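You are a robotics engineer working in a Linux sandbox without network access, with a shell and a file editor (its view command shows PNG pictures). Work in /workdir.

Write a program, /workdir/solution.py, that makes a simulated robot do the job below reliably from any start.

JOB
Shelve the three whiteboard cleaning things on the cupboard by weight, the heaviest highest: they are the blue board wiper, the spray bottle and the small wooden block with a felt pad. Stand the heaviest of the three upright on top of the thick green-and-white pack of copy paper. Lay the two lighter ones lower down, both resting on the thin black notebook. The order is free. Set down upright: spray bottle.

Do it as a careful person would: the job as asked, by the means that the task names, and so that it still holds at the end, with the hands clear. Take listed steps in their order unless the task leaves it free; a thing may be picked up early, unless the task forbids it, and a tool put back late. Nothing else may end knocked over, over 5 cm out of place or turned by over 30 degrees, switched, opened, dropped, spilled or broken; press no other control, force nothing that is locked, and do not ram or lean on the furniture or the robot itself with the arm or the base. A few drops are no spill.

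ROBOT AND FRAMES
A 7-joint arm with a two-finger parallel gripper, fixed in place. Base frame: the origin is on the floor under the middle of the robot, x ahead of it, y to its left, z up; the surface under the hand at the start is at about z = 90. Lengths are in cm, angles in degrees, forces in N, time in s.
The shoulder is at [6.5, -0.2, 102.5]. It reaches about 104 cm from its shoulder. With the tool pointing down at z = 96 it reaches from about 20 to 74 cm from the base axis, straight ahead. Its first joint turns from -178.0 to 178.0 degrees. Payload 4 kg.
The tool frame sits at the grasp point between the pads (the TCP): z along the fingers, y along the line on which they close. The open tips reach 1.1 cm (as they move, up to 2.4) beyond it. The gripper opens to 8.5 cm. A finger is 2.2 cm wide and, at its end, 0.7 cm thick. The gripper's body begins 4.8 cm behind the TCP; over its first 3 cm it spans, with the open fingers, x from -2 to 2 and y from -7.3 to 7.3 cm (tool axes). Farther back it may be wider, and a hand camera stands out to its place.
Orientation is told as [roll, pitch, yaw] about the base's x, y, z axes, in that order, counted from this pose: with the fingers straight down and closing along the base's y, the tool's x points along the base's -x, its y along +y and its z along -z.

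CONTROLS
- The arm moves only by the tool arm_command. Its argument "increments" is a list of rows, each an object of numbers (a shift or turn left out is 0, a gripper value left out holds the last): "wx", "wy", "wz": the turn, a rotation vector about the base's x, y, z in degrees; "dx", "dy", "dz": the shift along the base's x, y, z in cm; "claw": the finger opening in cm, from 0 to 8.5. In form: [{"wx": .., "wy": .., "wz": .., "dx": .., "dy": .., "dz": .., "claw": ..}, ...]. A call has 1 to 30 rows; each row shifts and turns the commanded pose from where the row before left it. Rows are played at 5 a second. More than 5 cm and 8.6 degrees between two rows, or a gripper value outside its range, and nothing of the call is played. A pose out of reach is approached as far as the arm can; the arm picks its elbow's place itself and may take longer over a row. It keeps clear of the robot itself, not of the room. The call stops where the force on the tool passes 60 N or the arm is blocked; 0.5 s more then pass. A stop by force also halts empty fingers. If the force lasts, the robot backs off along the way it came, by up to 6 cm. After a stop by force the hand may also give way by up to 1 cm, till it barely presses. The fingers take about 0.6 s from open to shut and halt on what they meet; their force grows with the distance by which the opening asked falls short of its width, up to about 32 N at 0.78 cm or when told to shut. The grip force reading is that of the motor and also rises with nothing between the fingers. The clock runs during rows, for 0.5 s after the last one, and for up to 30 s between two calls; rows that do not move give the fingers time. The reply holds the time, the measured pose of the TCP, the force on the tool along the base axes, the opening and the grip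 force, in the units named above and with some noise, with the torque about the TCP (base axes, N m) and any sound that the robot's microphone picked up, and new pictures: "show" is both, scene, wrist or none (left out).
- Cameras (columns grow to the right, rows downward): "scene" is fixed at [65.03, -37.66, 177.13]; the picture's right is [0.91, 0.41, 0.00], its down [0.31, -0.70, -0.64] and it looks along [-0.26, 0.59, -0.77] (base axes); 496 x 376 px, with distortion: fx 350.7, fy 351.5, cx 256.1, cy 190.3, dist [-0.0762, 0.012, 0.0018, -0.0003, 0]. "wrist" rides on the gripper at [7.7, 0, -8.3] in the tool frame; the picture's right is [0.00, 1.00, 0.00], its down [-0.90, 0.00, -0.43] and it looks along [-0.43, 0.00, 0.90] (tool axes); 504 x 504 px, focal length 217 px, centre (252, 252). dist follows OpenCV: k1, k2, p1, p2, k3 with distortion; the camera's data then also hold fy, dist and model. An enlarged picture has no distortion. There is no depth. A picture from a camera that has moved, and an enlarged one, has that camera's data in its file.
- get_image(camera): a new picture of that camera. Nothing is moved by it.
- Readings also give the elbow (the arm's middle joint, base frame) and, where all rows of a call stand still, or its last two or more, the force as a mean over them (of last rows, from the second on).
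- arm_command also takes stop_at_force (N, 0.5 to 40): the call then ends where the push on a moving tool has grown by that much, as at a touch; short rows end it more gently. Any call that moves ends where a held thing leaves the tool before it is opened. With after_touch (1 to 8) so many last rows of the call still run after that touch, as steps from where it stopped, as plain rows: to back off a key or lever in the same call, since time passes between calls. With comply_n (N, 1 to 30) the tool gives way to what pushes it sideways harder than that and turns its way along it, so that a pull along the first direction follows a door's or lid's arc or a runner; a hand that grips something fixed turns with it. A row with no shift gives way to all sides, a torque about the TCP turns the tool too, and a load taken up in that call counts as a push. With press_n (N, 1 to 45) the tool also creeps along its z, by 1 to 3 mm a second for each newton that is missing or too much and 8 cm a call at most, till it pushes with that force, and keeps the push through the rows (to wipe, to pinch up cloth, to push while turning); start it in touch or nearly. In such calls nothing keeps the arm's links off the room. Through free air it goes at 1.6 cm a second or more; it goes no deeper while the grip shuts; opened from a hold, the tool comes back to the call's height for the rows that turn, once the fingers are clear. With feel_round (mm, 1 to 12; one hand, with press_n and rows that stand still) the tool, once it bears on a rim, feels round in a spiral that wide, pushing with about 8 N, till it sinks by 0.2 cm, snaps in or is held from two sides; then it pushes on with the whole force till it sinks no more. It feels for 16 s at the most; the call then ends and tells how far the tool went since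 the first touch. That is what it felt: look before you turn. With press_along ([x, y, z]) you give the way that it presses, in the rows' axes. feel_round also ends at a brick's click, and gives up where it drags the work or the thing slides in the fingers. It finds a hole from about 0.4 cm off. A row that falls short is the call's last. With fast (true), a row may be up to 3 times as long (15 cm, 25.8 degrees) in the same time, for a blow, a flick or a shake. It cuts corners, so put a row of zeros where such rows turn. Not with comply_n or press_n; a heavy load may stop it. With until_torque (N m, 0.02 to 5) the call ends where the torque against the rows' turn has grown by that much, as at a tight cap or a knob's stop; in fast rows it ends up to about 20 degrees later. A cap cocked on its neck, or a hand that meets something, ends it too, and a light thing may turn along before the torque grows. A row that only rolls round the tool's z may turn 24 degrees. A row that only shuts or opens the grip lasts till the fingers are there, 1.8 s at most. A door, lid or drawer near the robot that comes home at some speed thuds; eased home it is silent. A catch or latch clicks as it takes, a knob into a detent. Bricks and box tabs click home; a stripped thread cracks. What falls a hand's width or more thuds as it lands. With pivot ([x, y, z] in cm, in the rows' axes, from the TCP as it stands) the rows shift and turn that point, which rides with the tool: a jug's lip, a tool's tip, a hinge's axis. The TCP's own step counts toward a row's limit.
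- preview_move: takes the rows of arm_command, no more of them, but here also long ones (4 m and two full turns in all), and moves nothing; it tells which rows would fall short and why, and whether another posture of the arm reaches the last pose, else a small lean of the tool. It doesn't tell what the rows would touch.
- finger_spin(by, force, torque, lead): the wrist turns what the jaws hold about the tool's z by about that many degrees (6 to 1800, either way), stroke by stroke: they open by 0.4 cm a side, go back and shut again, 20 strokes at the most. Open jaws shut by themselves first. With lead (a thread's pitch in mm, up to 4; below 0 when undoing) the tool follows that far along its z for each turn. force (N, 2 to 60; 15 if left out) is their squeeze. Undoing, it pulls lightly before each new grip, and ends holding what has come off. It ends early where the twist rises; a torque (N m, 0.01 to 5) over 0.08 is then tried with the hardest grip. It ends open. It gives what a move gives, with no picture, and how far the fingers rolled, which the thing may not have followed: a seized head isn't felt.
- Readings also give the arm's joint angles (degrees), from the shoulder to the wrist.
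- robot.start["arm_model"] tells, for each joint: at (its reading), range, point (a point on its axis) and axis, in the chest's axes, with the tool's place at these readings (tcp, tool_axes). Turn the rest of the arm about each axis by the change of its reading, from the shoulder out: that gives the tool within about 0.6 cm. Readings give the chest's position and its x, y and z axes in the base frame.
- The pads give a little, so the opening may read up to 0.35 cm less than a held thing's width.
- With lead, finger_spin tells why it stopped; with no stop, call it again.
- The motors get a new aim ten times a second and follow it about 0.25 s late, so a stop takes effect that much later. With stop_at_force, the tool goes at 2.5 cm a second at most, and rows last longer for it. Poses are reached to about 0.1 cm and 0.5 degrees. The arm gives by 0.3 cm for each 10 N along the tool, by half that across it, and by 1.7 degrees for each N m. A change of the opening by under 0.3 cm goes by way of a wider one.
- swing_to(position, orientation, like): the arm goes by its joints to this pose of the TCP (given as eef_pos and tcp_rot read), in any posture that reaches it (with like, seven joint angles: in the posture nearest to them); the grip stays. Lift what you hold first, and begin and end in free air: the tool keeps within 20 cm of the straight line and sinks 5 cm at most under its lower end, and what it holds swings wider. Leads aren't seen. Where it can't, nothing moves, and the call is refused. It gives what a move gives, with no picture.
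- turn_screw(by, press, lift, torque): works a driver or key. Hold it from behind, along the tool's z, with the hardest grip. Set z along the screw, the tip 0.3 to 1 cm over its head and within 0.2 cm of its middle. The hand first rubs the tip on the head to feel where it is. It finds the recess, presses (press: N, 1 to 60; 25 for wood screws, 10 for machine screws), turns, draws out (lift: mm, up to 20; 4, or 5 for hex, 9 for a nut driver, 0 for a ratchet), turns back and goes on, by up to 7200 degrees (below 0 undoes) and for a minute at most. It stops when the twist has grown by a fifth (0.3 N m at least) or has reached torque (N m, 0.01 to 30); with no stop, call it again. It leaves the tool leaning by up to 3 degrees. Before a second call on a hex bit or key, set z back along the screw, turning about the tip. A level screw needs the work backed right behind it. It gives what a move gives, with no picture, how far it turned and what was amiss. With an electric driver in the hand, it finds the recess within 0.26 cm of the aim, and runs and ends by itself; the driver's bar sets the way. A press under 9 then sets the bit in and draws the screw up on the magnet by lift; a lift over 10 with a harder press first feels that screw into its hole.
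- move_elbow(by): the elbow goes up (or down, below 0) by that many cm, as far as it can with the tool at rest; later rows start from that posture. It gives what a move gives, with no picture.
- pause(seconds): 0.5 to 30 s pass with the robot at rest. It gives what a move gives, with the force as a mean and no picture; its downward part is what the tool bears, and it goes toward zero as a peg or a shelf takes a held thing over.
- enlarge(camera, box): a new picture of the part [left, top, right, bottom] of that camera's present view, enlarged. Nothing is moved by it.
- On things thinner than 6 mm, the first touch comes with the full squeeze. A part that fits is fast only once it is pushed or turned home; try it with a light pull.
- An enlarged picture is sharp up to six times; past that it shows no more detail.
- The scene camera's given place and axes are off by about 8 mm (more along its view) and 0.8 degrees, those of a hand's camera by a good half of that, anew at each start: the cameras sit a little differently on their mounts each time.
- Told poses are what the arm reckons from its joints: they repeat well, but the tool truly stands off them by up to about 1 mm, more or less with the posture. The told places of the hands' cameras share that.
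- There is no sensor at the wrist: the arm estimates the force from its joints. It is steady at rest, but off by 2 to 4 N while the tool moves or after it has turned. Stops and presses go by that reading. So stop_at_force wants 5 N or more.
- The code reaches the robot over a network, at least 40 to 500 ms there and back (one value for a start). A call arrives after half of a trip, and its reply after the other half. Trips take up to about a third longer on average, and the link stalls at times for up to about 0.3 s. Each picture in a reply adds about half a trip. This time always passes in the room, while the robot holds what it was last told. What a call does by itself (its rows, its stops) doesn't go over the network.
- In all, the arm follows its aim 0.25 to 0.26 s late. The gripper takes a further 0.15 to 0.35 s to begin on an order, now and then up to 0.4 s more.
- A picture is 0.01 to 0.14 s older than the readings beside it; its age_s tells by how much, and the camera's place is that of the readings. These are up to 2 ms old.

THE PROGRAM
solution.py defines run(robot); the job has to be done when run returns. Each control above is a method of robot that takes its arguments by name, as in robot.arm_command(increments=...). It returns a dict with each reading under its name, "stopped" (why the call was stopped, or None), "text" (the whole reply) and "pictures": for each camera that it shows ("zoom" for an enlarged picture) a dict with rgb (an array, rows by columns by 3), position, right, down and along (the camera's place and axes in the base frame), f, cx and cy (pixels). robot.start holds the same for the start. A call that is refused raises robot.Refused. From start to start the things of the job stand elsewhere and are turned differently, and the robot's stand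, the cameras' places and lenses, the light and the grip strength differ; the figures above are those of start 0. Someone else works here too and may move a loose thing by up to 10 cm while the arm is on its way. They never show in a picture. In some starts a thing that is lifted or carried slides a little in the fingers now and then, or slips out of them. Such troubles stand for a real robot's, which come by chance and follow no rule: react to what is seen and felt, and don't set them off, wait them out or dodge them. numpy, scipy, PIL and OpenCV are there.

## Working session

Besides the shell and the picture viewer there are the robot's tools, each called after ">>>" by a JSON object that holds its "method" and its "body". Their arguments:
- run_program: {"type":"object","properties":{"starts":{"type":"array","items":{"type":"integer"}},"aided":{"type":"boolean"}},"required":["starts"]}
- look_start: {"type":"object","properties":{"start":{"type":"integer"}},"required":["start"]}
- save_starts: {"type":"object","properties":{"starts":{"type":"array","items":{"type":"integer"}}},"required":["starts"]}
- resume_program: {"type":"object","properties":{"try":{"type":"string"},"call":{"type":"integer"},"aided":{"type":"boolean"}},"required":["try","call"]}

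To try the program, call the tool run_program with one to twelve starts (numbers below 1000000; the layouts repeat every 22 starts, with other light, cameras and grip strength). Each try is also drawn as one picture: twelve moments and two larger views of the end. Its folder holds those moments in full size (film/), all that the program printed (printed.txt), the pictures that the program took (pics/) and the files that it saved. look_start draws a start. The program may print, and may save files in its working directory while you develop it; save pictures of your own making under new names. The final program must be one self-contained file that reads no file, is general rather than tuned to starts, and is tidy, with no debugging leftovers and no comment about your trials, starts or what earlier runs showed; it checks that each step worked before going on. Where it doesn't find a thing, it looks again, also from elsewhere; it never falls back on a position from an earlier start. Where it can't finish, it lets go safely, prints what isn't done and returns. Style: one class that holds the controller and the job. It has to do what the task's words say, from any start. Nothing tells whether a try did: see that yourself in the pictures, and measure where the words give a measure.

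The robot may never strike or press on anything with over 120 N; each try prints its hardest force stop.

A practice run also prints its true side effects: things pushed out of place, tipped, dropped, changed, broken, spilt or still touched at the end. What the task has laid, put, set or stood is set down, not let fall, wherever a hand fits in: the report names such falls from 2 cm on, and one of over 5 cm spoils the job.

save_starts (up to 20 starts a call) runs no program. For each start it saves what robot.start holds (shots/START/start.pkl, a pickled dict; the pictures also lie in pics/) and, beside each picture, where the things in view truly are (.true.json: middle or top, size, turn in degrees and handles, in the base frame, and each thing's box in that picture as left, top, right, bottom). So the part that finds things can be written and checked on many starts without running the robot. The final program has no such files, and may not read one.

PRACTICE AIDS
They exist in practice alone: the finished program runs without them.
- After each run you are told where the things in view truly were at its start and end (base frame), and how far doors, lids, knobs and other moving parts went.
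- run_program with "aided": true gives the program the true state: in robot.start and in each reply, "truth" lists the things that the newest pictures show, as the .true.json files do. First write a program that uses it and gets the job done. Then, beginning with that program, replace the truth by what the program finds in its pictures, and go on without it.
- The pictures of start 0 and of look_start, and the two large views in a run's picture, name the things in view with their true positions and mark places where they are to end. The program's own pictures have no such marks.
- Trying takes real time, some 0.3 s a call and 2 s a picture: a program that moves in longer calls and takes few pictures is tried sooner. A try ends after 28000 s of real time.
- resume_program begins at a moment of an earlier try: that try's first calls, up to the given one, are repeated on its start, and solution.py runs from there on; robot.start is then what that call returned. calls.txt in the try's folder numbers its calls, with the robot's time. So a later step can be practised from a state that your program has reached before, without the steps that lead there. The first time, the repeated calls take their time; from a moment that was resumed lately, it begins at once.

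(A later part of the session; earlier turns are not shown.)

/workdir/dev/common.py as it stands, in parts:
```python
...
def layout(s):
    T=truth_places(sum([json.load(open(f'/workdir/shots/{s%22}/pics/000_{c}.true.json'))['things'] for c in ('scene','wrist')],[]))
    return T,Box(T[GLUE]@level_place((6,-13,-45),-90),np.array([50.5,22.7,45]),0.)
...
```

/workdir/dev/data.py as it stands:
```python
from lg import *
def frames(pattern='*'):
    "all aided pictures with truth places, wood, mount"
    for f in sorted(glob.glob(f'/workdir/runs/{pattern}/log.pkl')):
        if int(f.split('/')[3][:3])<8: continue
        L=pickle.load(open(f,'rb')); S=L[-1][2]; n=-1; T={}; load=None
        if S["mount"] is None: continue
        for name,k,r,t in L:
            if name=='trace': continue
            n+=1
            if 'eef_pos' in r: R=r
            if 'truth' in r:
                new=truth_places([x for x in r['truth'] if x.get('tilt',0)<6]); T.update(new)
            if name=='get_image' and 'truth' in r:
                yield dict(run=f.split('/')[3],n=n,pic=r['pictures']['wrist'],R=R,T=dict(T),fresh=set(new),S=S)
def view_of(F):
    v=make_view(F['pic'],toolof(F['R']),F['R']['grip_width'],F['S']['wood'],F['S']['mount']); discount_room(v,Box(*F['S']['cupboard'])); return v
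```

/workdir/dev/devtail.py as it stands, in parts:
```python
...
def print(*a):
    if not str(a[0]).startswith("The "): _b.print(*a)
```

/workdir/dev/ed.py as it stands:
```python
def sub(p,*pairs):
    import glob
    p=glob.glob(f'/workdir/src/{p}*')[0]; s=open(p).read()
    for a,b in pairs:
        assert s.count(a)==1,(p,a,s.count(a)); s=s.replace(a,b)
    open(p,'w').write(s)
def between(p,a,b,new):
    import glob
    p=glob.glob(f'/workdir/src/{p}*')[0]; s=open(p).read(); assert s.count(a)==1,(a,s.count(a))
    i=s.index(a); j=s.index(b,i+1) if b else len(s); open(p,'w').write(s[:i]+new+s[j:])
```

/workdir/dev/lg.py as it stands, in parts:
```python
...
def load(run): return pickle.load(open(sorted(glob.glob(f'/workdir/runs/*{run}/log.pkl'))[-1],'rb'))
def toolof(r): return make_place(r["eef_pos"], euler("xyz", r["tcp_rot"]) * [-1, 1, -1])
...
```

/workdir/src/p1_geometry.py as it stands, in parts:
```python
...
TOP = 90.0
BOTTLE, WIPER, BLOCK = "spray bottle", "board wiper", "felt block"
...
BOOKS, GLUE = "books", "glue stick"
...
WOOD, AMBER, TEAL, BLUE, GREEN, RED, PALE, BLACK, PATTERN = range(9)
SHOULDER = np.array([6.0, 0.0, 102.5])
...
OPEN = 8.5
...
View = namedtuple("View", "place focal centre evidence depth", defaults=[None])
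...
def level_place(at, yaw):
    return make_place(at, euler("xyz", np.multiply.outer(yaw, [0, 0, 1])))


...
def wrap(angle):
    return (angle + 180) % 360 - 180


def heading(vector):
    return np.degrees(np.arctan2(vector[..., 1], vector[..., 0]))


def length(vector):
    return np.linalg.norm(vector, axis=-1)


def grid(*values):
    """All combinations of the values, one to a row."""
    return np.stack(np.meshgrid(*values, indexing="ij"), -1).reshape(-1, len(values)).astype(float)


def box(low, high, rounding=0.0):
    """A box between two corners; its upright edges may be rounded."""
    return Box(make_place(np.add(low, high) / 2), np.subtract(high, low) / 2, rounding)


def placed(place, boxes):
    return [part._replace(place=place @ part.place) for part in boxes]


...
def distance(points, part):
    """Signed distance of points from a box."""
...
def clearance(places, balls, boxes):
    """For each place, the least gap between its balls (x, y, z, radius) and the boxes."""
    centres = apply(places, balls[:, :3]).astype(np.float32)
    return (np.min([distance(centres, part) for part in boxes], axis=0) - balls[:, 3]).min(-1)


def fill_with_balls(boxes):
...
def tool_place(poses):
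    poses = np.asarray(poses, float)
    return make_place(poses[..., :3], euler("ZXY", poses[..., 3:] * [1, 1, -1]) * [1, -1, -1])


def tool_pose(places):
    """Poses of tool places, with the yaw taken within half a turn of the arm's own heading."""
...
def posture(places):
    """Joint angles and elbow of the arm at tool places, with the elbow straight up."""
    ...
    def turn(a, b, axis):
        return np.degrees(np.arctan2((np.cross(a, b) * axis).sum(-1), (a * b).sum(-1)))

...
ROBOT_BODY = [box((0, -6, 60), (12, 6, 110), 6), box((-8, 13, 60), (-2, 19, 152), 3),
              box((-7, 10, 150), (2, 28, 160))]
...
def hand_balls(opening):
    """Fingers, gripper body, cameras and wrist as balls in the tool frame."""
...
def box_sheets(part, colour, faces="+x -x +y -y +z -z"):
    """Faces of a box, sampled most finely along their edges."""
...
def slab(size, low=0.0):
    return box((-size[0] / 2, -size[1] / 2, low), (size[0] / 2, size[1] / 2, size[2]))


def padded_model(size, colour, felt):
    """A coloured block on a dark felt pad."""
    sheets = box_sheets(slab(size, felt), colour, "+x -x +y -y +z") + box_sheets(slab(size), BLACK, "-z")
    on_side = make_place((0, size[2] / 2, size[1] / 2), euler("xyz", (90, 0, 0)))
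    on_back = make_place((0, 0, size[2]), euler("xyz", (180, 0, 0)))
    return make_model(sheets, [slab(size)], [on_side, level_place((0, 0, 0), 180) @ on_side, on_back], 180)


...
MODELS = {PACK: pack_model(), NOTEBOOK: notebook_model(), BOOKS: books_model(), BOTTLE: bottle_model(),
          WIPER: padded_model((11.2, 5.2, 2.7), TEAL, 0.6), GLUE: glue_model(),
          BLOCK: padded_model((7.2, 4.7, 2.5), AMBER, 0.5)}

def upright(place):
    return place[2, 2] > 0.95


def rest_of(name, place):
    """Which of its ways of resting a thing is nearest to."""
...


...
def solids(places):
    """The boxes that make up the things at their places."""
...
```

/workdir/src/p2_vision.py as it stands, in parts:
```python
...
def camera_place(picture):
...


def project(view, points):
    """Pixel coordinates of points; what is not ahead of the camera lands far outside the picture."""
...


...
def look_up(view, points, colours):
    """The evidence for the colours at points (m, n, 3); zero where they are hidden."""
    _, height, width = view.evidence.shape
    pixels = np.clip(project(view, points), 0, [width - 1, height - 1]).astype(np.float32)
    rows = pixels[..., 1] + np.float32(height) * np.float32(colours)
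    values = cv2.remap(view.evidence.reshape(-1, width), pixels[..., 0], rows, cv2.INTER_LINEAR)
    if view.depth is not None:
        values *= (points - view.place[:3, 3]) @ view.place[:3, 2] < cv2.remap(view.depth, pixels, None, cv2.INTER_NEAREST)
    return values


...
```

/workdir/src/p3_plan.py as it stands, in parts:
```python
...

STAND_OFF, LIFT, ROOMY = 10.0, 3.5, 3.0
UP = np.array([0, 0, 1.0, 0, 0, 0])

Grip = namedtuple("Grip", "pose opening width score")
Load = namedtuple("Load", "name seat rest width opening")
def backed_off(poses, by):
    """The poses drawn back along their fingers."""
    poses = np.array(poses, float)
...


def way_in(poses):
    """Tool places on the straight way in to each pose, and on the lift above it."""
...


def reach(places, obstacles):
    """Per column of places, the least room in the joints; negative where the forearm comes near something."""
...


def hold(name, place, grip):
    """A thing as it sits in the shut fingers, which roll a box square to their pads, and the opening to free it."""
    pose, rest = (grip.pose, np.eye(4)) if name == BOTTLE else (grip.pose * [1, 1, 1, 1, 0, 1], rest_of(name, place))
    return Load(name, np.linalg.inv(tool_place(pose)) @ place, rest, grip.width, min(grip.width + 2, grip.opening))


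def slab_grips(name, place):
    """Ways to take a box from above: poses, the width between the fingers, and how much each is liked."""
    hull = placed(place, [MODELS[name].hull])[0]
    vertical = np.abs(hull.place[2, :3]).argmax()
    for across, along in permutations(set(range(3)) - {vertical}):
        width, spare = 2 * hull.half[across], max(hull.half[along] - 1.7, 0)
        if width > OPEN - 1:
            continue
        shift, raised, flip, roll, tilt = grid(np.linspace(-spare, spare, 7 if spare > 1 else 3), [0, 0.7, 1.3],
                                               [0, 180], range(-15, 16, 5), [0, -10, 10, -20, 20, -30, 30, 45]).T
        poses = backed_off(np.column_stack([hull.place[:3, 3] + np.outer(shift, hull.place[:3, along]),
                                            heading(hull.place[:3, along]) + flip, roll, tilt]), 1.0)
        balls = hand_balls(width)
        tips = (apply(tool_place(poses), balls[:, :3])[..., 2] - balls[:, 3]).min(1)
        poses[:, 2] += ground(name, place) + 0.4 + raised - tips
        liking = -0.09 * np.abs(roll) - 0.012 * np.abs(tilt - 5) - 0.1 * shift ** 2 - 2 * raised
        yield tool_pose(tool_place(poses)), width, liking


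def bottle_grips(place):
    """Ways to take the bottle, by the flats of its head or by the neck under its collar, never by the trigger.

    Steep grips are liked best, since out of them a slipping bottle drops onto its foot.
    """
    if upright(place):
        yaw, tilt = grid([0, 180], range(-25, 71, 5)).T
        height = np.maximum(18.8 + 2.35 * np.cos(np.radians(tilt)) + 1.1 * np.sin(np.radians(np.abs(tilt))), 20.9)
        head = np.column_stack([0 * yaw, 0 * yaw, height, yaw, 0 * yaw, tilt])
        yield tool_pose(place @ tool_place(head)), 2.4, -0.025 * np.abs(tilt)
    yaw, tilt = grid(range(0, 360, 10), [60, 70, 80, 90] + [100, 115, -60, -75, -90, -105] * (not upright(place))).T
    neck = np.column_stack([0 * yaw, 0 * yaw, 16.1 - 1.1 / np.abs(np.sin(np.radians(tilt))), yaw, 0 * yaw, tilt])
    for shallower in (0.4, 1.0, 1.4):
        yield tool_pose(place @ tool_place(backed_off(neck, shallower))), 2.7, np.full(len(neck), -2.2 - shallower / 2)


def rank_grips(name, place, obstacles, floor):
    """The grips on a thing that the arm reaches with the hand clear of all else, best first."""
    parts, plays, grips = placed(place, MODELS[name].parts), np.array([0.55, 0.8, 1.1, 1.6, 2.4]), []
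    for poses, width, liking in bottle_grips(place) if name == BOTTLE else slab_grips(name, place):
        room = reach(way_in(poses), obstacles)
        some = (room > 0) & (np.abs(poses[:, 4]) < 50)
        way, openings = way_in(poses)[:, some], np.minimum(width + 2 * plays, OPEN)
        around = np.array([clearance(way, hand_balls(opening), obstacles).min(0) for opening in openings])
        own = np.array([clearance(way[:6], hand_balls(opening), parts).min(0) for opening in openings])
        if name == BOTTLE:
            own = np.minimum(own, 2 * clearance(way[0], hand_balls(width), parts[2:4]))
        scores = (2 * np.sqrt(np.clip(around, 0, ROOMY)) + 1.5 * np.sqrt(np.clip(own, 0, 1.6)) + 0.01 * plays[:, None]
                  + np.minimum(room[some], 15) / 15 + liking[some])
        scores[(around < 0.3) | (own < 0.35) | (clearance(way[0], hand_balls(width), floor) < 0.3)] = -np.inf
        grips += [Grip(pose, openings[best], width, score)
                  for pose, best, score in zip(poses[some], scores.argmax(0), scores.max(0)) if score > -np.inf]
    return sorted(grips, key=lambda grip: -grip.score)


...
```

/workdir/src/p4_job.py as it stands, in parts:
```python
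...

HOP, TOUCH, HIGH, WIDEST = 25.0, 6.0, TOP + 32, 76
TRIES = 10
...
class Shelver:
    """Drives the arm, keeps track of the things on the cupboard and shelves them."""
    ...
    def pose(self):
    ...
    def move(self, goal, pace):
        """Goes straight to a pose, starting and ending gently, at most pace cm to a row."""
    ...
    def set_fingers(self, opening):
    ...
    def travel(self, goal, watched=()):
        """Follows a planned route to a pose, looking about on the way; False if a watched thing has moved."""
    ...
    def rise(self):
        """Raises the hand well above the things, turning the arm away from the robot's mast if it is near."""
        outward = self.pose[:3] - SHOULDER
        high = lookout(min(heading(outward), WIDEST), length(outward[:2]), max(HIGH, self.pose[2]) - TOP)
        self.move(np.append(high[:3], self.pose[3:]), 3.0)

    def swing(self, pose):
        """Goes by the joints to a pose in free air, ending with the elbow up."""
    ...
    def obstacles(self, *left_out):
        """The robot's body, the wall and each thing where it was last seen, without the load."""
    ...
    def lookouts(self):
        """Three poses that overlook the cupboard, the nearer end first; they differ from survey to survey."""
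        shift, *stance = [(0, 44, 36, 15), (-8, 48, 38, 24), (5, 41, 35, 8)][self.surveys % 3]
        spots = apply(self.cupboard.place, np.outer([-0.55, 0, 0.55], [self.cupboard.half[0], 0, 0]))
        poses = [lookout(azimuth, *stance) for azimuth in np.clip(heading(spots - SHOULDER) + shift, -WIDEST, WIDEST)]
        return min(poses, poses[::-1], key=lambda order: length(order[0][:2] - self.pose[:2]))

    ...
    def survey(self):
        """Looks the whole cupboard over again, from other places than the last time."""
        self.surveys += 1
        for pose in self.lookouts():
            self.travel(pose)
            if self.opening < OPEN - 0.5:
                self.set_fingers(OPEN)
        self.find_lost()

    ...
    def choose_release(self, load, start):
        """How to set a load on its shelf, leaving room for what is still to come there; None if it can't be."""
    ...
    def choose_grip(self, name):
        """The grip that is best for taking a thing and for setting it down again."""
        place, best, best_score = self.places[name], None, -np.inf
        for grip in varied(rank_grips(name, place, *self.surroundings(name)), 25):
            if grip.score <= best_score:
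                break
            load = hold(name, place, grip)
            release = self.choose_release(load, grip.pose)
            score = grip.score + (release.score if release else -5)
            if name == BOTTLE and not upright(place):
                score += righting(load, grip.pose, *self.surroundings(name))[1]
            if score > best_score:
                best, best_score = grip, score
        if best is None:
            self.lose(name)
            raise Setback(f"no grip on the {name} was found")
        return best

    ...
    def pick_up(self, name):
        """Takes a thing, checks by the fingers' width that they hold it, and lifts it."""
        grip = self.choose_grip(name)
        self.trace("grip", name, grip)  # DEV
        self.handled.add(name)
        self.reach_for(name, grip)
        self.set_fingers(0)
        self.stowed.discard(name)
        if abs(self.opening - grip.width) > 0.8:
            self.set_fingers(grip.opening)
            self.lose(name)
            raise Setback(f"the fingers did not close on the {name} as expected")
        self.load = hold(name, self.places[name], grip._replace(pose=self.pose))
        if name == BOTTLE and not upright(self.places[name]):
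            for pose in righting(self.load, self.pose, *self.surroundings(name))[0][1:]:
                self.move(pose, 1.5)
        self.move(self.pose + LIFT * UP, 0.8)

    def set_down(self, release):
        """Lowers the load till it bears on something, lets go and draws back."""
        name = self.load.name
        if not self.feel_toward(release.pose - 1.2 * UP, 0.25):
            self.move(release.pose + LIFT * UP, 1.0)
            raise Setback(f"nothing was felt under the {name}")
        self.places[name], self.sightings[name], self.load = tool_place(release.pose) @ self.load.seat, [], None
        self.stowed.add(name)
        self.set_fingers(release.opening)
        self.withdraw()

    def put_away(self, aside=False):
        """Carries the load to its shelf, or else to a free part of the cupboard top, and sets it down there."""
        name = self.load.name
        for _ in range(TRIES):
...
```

View /workdir/my/viz.png

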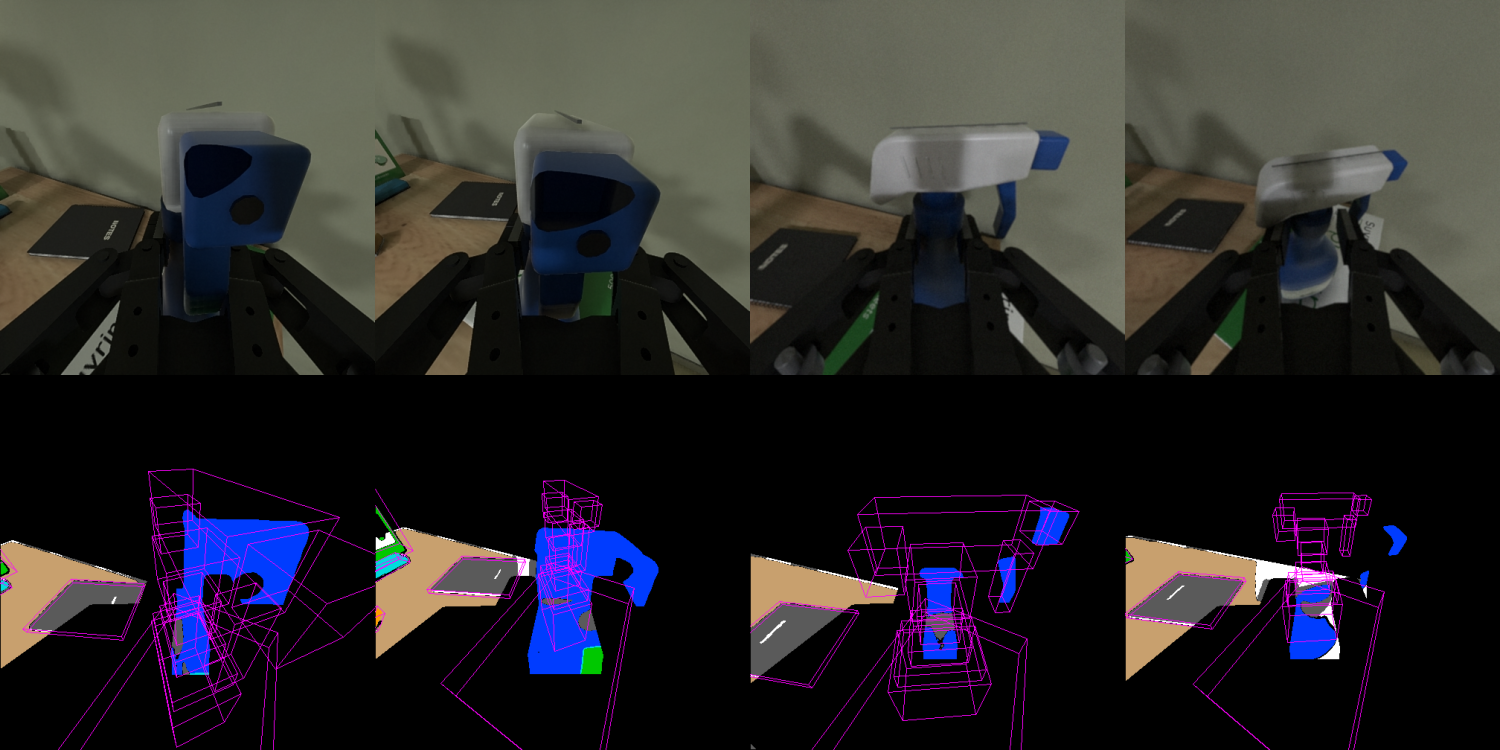

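```bash
cd /workdir/dev && cat > bg.py <<'E'
from common import *
for s in (3,5,6,7,15):
    T,cup=layout(s); P=T[BOTTLE]; wall=placed(cup.place,[box((-150,cup.half[1],0),(150,60,150))]); others={k:v for k,v in T.items() if k!=BOTTLE}
    obs=ROBOT_BODY+wall+solids(others); print('layout',s,'dist %.0f'%length(P[:2,3]-SHOULDER[:2]),'nozzle rel outward %.0f'%wrap(heading(P[:3,0])-heading(P[:3,3]-SHOULDER)),'wall %.1f'%distance(P[:3,3]+[0,0,5],wall[0]),'books %.1f'%distance(P[:3,3]+[0,0,5],solids({BOOKS:T[BOOKS]})[0]))
    tilts=np.arange(-20,91,10); print('yaw\\tilt',*['%4d'%t for t in tilts])
    for yaw in range(-180,180,15):
        h=np.maximum(18.8+2.35*np.cos(np.radians(tilts))+1.1*np.sin(np.radians(abs(tilts))),20.9)
        poses=tool_pose(P@tool_place(np.column_stack([0*tilts,0*tilts,h,yaw+0*tilts,0*tilts,tilts]))); way=way_in(poses)
        room=reach(way,obs); c=clearance(way,hand_balls(5.),obs).min(0)
        if ((room>0)&(c>-1)).any(): print('%8d'%yaw,*['   .' if r<=0 else '%4.1f'%min(x,9) for r,x in zip(room,c)])
E
python3 bg.py
```

```text
layout 3 dist 69 nozzle rel outward -89 wall 9.2 books 9.2
yaw\tilt  -20  -10    0   10   20   30   40   50   60   70   80   90
      30    .    .    .    .    .    .  1.9  0.5 -1.4 -2.7    .    .
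      45    .    .    .    .    .  3.1  2.1  1.1 -0.0 -1.5 -3.0 -4.1
      60    .    .    .    .    .  2.7  2.3  1.7  1.0  0.3 -1.0 -1.2
      75    .    .    .    .    .  3.2  3.1  2.9  2.6  2.6  2.6    .
      90    .    .    .    .    .  3.7  3.8  3.9    .    .    .    .
     105    .    .    .    .    .  4.5  4.7  4.9  5.1  5.3  5.3    .
     120    .    .    .    .    .  5.2  5.5  5.5  5.4  5.4  5.5  5.5
     135    .    .    .    .    .  4.3  4.6  4.7  4.9  5.0  5.2  5.2
     150    .    .    .    .    .    .    .  3.6  3.7  3.9  3.9  4.0
layout 5 dist 53 nozzle rel outward -34 wall 22.5 books 5.7
yaw\tilt  -20  -10    0   10   20   30   40   50   60   70   80   90
    -180 -0.2 -0.0    .    .    .    .    .    .    .    .    .    .
    -165  0.2  0.2    .    .    .    .    .    .    .    .    .    .
    -120  2.2  1.8    .    .    .    .    .    .    .    .    .    .
    -105  3.1  2.9    .    .    .    .    .    .    .    .    .    .
     -90  3.7  3.8    .    .    .    .    .    .    .    .    .    .
     -75  3.7    .    .    .    .    .    .    .    .    .    .    .
     -45    .    .    .    .    .  0.3 -0.1    . -1.7 -2.1 -3.1    .
     -30    .    .    .  0.3  0.0 -0.3    .    .    .    .    .    .
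     -15    .    .    . -0.0 -0.2    .    .    .    .    .    .    .
       0    .    .    . -0.0 -0.2    .    .    .    .    .    .    .
      15    .    .    .  0.2  0.2  0.3  0.2    .    .    .    .    .
      30    .    .    .  0.5  0.7  0.8  0.9  1.0    .    .    .    .
      45    .    .    .  1.0  1.3  1.6  1.8  2.0  1.9  1.9    .    .
      60    .    .    .  1.8  2.2  2.4  2.3  2.2  2.1  2.1  2.2    .
      75    .    .    .  2.9  3.1  2.9  2.7  2.6  2.6  2.5  2.6  2.7
      90    .    .    .  3.8  3.7  3.5  3.3  3.2  3.2  3.1  3.2  3.3
     105    .    .    .    .  3.7  3.5  3.3  3.2  3.1  3.1  3.2  3.3
     150  0.0  0.3    .    .    .    .    .    .    .    .    .    .
     165 -0.2 -0.0    .    .    .    .    .    .    .    .    .    .
layout 6 dist 55 nozzle rel outward 157 wall 17.7 books 4.3
yaw\tilt  -20  -10    0   10   20   30   40   50   60   70   80   90
    -180    .    .    . -0.4 -0.5 -0.8 -1.3 -1.5 -1.8 -2.0 -2.5    .
    -165    .    .    . -0.4 -0.5 -0.8 -0.7 -0.8    . -0.7    .    .
    -150    .    .    . -0.1 -0.0 -0.0 -0.0  0.1    .    .    .    .
    -135    .    .    .  0.1  0.5  0.7  0.7  0.7  0.6  0.6  0.6    .
    -120    .    .    .  1.0  1.4  1.2  1.1  1.0  0.9  0.9  1.0  1.0
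    -105    .    .    .  2.0  2.0  1.8  1.6  1.5  1.4  1.4  1.5  1.6
     -90    .    .    .    .  2.7  2.5  2.3  2.2  2.1  2.1  2.1  2.2
     -75    .    .    .    .    .    .  1.6  1.5  1.4    .    .    .
     -45 -0.5    .    .    .    .    .    .    .    .    .    .    .
     -30 -0.5 -0.4    .    .    .    .    .    .    .    .    .    .
     -15 -0.5 -0.4    .    .    .    .    .    .    .    .    .    .
       0 -0.5 -0.4    .    .    .    .    .    .    .    .    .    .
      45  0.5  0.1    .    .    .    .    .    .    .    .    .    .
      60  1.4  1.0    .    .    .    .    .    .    .    .    .    .
      75  2.0  2.0    .    .    .    .    .    .    .    .    .    .
      90  2.7    .    .    .    .    .    .    .    .    .    .    .
     135    .    .    .    . -0.5 -0.8 -1.3 -1.8 -3.2 -4.6 -4.5 -5.1
     150    .    .    . -0.4 -0.5 -0.8 -1.3 -1.9 -2.6 -2.6 -3.3 -4.4
     165    .    .    . -0.4 -0.5 -0.8 -1.3 -1.9 -2.0 -2.6 -3.1 -4.1
layout 7 dist 65 nozzle rel outward 100 wall 14.7 books 11.5
yaw\tilt  -20  -10    0   10   20   30   40   50   60   70   80   90
    -165    .    .    .    .    .    .  3.9  2.3  0.2 -2.1 -3.5 -4.1
    -150    .    .    .    .    .  4.8  4.1  3.0    .    .    . -1.8
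    -135    .    .    .    .  5.3  5.1  4.6  3.9    .    .    .    .
    -120    .    .    .    .  5.7  5.7  5.5  5.3  5.0  5.0  5.0    .
    -105    .    .    .    .  6.1  6.3  6.4  6.5    .    .    .    .
     -90    .    .    .    .  6.7  7.0  7.2  7.4  7.6  7.7    .    .
     -75    .    .    .    .  7.6  8.0  8.0  7.9  7.9  7.9  7.9  8.0
     -60    .    .    .    .  8.7  8.5  8.4  8.3  8.2  8.2  8.2  8.3
     -45    .    .    .    .    .  8.8  8.9  8.8  8.7  8.7  8.8  8.9
     -30    .    .    .    .    .    .    .  7.4  7.4  7.3  7.3  7.3
      45  5.3    .    .    .    .    .    .    .    .    .    .    .
      60  5.7    .    .    .    .    .    .    .    .    .    .    .
     105  7.6    .    .    .    .    .    .    .    .    .    .    .
     120  8.7    .    .    .    .    .    .    .    .    .    .    .
layout 15 dist 72 nozzle rel outward 85 wall 4.1 books 17.8
yaw\tilt  -20  -10    0   10   20   30   40   50   60   70   80   90
    -150    .    .    .    .    .    .    .    .  0.4 -1.5    .    .
    -135    .    .    .    .    .    .  0.7  0.6  0.6  0.5    .    .
    -120    .    .    .    .    .  0.1  1.1  1.0  0.9  0.9    .    .
    -105    .    .    .    .    .  0.2  1.7  1.6  1.5  1.5  1.6  1.7
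     -90    .    .    .    .    .  0.2  1.8  1.7    .    .    .    .
     -75    .    .    .    .    .  0.1  1.2  1.1    .  1.0    .    .
     -60    .    .    .    .    .  0.2  0.8  0.7  0.6  0.6  0.6  0.7
     -45    .    .    .    .    .    .  0.3  0.4  0.4  0.4  0.4  0.5
     -30    .    .    .    .    .    .    . -0.5 -0.3 -0.2 -0.1 -0.0
```

```bash
cd /workdir/dev && cat > side.py <<'E'
from data import *
best={WIPER:[],BLOCK:[]}
for F in frames('01[34]*'):
    v=View(camera_place(F['pic'])@F['S']['mount'],F['pic']['f'],np.array([252,252.]),None)
    for k in best:
        if k in F['fresh']:
            c=F['T'][k][:3,3]; d=v.place[:3,3]-c; px=project(v,c[None]+[0,0,1])[0]
            if (px>60).all() and px[0]<444 and px[1]<260:
                x,y=px.astype(int); best[k].append((length(d[:2])/length(d)**2,F['run'],F['pic']['rgb'][y-60:y+60,x-60:x+60].copy()))
rows=[]
for k in best:
    seen=set(); ims=[]
    for sc,run,im in sorted(best[k],key=lambda a:-a[0]):
        if run not in seen and len(ims)<5: seen.add(run); ims.append(cv2.resize(np.clip(im*1.5,0,255).astype(np.uint8),(260,260),interpolation=cv2.INTER_CUBIC))
    rows.append(np.hstack(ims))
cv2.imwrite('/workdir/my/viz.png',np.vstack(rows)[...,::-1])
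E
python3 side.py; cat x_slip.py; cat ../runs/014_start59/calls.txt | sed -n 95,102p | cut -c1-150
```

```text
def run(robot):
    s=Shelver(robot); a=s.pose; b=np.array([31.9,46.2,109.6,97.5,0,80])
    for t in np.linspace(0,1,25)[1:]:
        try: s.play(tool_place([a+t*(b-a)]))
        except Setback as e: print(str(e)[:50])
        r=s.reading; B=[x for x in r['truth'] if x['name']=='alcohol spray bottle'][0]
        print(r['clock'],np.round(r['eef_pos'],1),r['grip_width'],B['centre'],B['tilt'],r.get('sound',''))
        if r['grip_width']<1 and B['tilt']>60: break
    print(r['text'])
95 229.1 s arm_command
96 232.5 s arm_command
97 232.8 s get_image
98 235.5 s arm_command
99 238.4 s arm_command
100 238.6 s get_image
101 242.1 s arm_command
102 242.2 s get_image
```

View /workdir/my/viz.png

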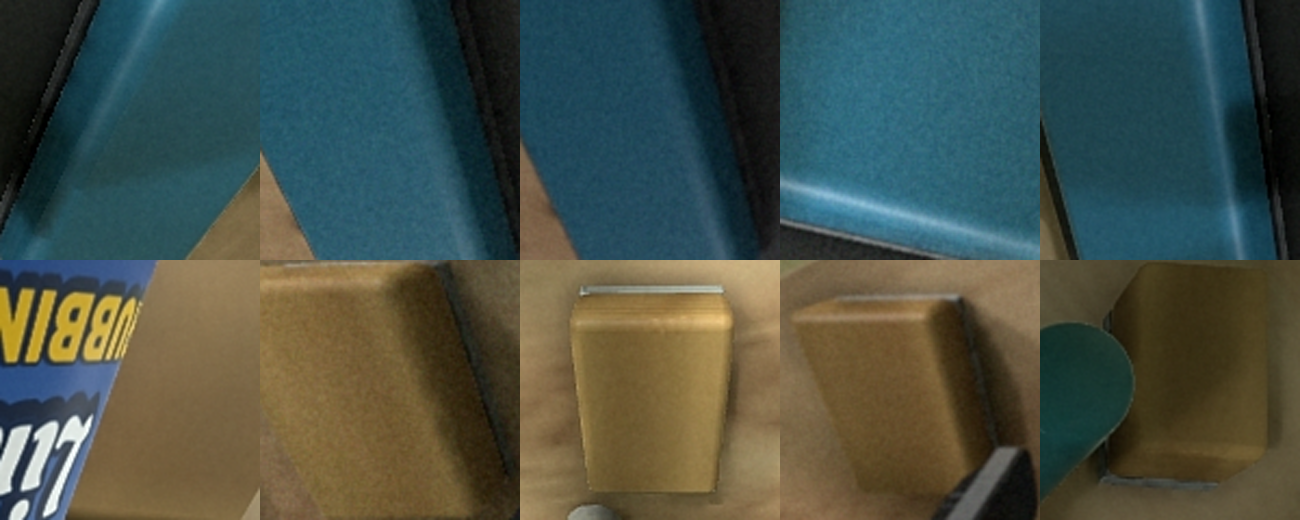

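```bash
cd /workdir/dev && python3 - <<'E'
from ed import *
sub('p1',('''def padded_model(size, colour, felt):
    """A coloured block on a dark felt pad."""
    sheets = box_sheets(slab(size, felt), colour, "+x -x +y -y +z") + box_sheets(slab(size), BLACK, "-z")''',
'''def padded_model(size, colour, felt, felt_colour):
    """A coloured block on a felt pad."""
    sheets = box_sheets(slab(size, felt), colour, "+x -x +y -y +z") + box_sheets(slab(size), felt_colour, "-z")'''),
("TEAL, 0.6)","TEAL, 0.6, BLACK)"),("AMBER, 0.5)","AMBER, 0.5, PALE)"))
sub('p2',('''        values *= (points - view.place[:3, 3]) @ view.place[:3, 2] < cv2.remap(view.depth, pixels, None, cv2.INTER_NEAREST)
''','''        ahead = (points - view.place[:3, 3]) @ view.place[:3, 2]
        values *= ahead < cv2.remap(view.depth, pixels, None, cv2.INTER_NEAREST)
'''))
between('p3','def hold(','def slab_grips(','''def hold(name, place, pose, width):
    """A thing as it sits in the shut fingers, which turn flat sides square to their pads."""
    if name != BOTTLE:
        seat = np.linalg.inv(tool_place(pose * [1, 1, 1, 1, 0, 1])) @ place
        return Load(name, seat, rest_of(name, place), width, min(width + 2, OPEN))
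    if width == HEAD:
        place = place @ level_place((0, 0, 0), wrap(2 * (pose[3] - heading(place[:3, 0]))) / 2)
    return Load(name, np.linalg.inv(tool_place(pose)) @ place, np.eye(4), width, width + (4 if width == HEAD else 1.5))


''')
between('p3','def bottle_grips(','def rank_grips(','''def bottle_grips(place, obstacles):
    """Ways to take the bottle, by the flats of its head or by the neck under its collar, never by the trigger.

    Steep grips are liked best, since out of them a slipping bottle drops onto its foot. The fingers may meet
    the head askew if the bottle has room to turn. At the neck, the trigger should point away from the hand.
    """
    if upright(place):
        yaw, tilt = grid([0, 180], range(-25, 71, 5)).T
        height = np.maximum(18.8 + 2.35 * np.cos(np.radians(tilt)) + 1.1 * np.sin(np.radians(np.abs(tilt))), 20.9)
        for skew in range(-45, 46, 15):
            turning = place @ level_place((0, 0, 0), np.linspace(0, skew, 5))
            gaps = clearance(turning, fill_with_balls(MODELS[BOTTLE].parts), obstacles)
            if gaps.min() > min(gaps[0] - 0.1, 0.5):
                head = np.column_stack([0 * yaw, 0 * yaw, height, yaw + skew, 0 * yaw, tilt])
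                yield tool_pose(place @ tool_place(head)), HEAD, -0.025 * np.abs(tilt) - 0.035 * abs(skew)
        yaw, tilt = grid(range(-90, 91, 10), [70, 80, 90]).T
    else:
        yaw, tilt = grid(range(-180, 180, 10), [60, 70, 80, 90, 100, 115, -60, -75, -90, -105]).T
    neck = np.column_stack([0 * yaw, 0 * yaw, 16.1 - 1.1 / np.abs(np.sin(np.radians(tilt))), yaw, 0 * yaw, tilt])
    away = tool_place(neck)[:, 0, 2]
    neck, liking = neck[away > -0.4], np.minimum(away[away > -0.4], 0.7) - 3
    for shallower in (0.4, 1.0, 1.4):
        yield tool_pose(place @ tool_place(backed_off(neck, shallower))), NECK, liking - shallower / 2


''')
sub('p3',("STAND_OFF, LIFT, ROOMY = 10.0, 3.5, 3.0\n","STAND_OFF, LIFT, ROOMY = 10.0, 3.5, 3.0\nHEAD, NECK = 2.4, 2.7\n"),
("bottle_grips(place) if","bottle_grips(place, obstacles) if"),
("        if name == BOTTLE:\n            own = np.minimum","        if name == BOTTLE and width == NECK:\n            own = np.minimum"),
("[0.55, 0.8, 1.1, 1.6, 2.4]","[0.55, 0.8, 1.1, 1.6, 2.4, 3]"))
sub('p4',("hold(name, place, grip)","hold(name, place, grip.pose, grip.width)"),
("grip._replace(pose=self.pose))","self.pose, grip.width)"),
('''        self.set_fingers(release.opening)
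''','''        self.set_fingers(release.opening)
        if name == BOTTLE and release.width == NECK:
            # The fingers have room to open wide only below the trigger.
            self.move(release.pose - 0.9 * UP, 0.5)
            self.set_fingers(OPEN)
'''),
("min(heading(outward), WIDEST)","min(heading(outward), 55)"),
("-WIDEST, WIDEST","-76, 76"),("HOP, TOUCH, HIGH, WIDEST = 25.0, 6.0, TOP + 32, 76","HOP, TOUCH, HIGH = 25.0, 6.0, TOP + 32"),
('''            self.travel(pose)
            if self.opening''','''            self.travel(pose)
            if abs(self.reading["joint angles"][2]) > 60:
                self.swing(pose)
            if self.opening'''))
E
cat > bg2.py <<'E'
from common import *
for s in range(22):
    T,cup=layout(s); 
    class Rb: start=pickle.load(open(f'/workdir/shots/{s}/start.pkl','rb'))
    S=Shelver(Rb); S.places=T; S.lost=set(); S.cupboard=cup; t=time.time(); g=S.choose_grip(BOTTLE); r=S.choose_release(hold(BOTTLE,T[BOTTLE],g.pose,g.width),g.pose)
    print(s,'head' if g.width==HEAD else 'NECK','rel %.0f tilt %.0f open %.1f score %.1f'%(wrap(g.pose[3]-heading(T[BOTTLE][:3,0])),g.pose[5],g.opening,g.score),'clear %.1f own %.1f'%(clearance(way_in(g.pose),hand_balls(g.opening),S.obstacles(BOTTLE)).min(),clearance(way_in(g.pose)[:6],hand_balls(g.opening),solids({BOTTLE:T[BOTTLE]})).min()),'rel.score %.1f'%r.score,'%.1fs'%(time.time()-t))
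E
python3 bg2.py; python3 - <<'E'
from lg import *
for f in sorted(glob.glob('/workdir/runs/01[34]*/log.pkl')):
    L=pickle.load(open(f,'rb')); R=[r for n,k,r,t in L[4:] if 'eef_pos' in r]
    print(f.split('/')[3][4:],'j3@lookouts %.0f'%max(abs(r['joint angles'][2]) for r in R if r['eef_pos'][2]>124.5 and abs(wrap(tool_pose(toolof(r))[3]-heading(np.array(r['eef_pos'])-SHOULDER)))<3),'elbow off %.0f'%max(length(r['elbow']-posture(toolof(r))[1]) for r in R),'min z %.0f'%min(r['elbow'][2] for r in R),end=' | ')
E
```

```text
0 head rel 30 tilt 25 open 8.4 score 4.5 clear 2.7 own 1.7 rel.score -0.0 0.5s
1 head rel 0 tilt 35 open 8.4 score 5.5 clear 9.6 own 2.5 rel.score -0.0 0.5s
2 head rel 0 tilt 45 open 8.4 score 5.3 clear 4.4 own 1.9 rel.score -0.0 0.3s
3 head rel 150 tilt 50 open 8.4 score 3.3 clear 2.4 own 1.0 rel.score -0.0 0.3s
4 head rel 165 tilt 30 open 8.4 score 5.1 clear 4.5 own 2.4 rel.score -0.1 0.3s
5 NECK rel 70 tilt 70 open 8.5 score 2.5 clear 3.6 own 0.9 rel.score -0.0 0.6s
6 NECK rel -90 tilt 80 open 3.8 score 1.9 clear 3.0 own 0.5 rel.score -0.1 0.3s
7 head rel -165 tilt 45 open 7.2 score 4.7 clear 3.2 own 1.6 rel.score -0.0 0.3s
8 head rel 0 tilt 20 open 7.2 score 5.9 clear 3.2 own 2.0 rel.score -0.1 0.4s
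9 head rel 0 tilt 35 open 8.4 score 5.5 clear 2.9 own 2.5 rel.score -0.0 0.4s
10 head rel -165 tilt 40 open 8.4 score 4.1 clear 1.8 own 2.0 rel.score -0.0 0.3s
11 head rel -15 tilt 20 open 7.2 score 5.4 clear 3.1 own 1.9 rel.score -0.1 0.6s
12 head rel 0 tilt 20 open 8.4 score 5.9 clear 8.8 own 2.7 rel.score -0.1 0.5s
13 head rel -180 tilt 35 open 8.4 score 5.5 clear 3.0 own 2.4 rel.score -0.0 0.3s
14 head rel 0 tilt 30 open 8.4 score 5.6 clear 7.8 own 2.7 rel.score -0.0 0.5s
15 NECK rel -60 tilt 70 open 8.5 score 2.0 clear 1.4 own 1.6 rel.score -0.0 0.2s
16 head rel 0 tilt 30 open 8.4 score 5.6 clear 3.5 own 2.7 rel.score -0.0 0.4s
17 NECK rel 50 tilt 70 open 8.5 score 3.5 clear 3.0 own 1.7 rel.score -0.0 0.5s
18 head rel -180 tilt -20 open 8.4 score 5.9 clear 3.5 own 2.7 rel.score -0.2 0.4s
19 head rel -180 tilt 35 open 5.6 score 3.6 clear 0.9 own 1.2 rel.score -0.0 0.2s
20 head rel -180 tilt 35 open 8.4 score 5.5 clear 8.2 own 2.4 rel.score -0.0 0.4s
21 head rel 0 tilt 20 open 8.4 score 5.9 clear 8.1 own 2.7 rel.score -0.1 0.4s
start10 j3@lookouts 18 elbow off 6 min z 132 | start12 j3@lookouts 30 elbow off 5 min z 131 | start13 j3@lookouts 40 elbow off 6 min z 138 | start14 j3@lookouts 22 elbow off 7 min z 135 | start16 j3@lookouts 27 elbow off 8 min z 136 | start17 j3@lookouts 18 elbow off 8 min z 136 | start20 j3@lookouts 27 elbow off 7 min z 129 | start21 j3@lookouts 33 elbow off 11 min z 133 | start4 j3@lookouts 57 elbow off 11 min z 134 | start9 j3@lookouts 20 elbow off 4 min z 135 | start47 j3@lookouts 77 elbow off 30 min z 119 | start49 j3@lookouts 36 elbow off 7 min z 134 | start50 j3@lookouts 61 elbow off 12 min z 131 | start51 j3@lookouts 27 elbow off 6 min z 127 | start59 j3@lookouts 172 elbow off 41 min z 100 | start64 j3@lookouts 21 elbow off 7 min z 129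 | start65 j3@lookouts 24 elbow off 9 min z 137 | start69 j3@lookouts 49 elbow off 8 min z 119 | start71 j3@lookouts 41 elbow off 8 min z 134 | start72 j3@lookouts 21 elbow off 9 min z 132 | start73 j3@lookouts 42 elbow off 7 min z 126 | start81 j3@lookouts 87 elbow off 32 min z 125 | 
```

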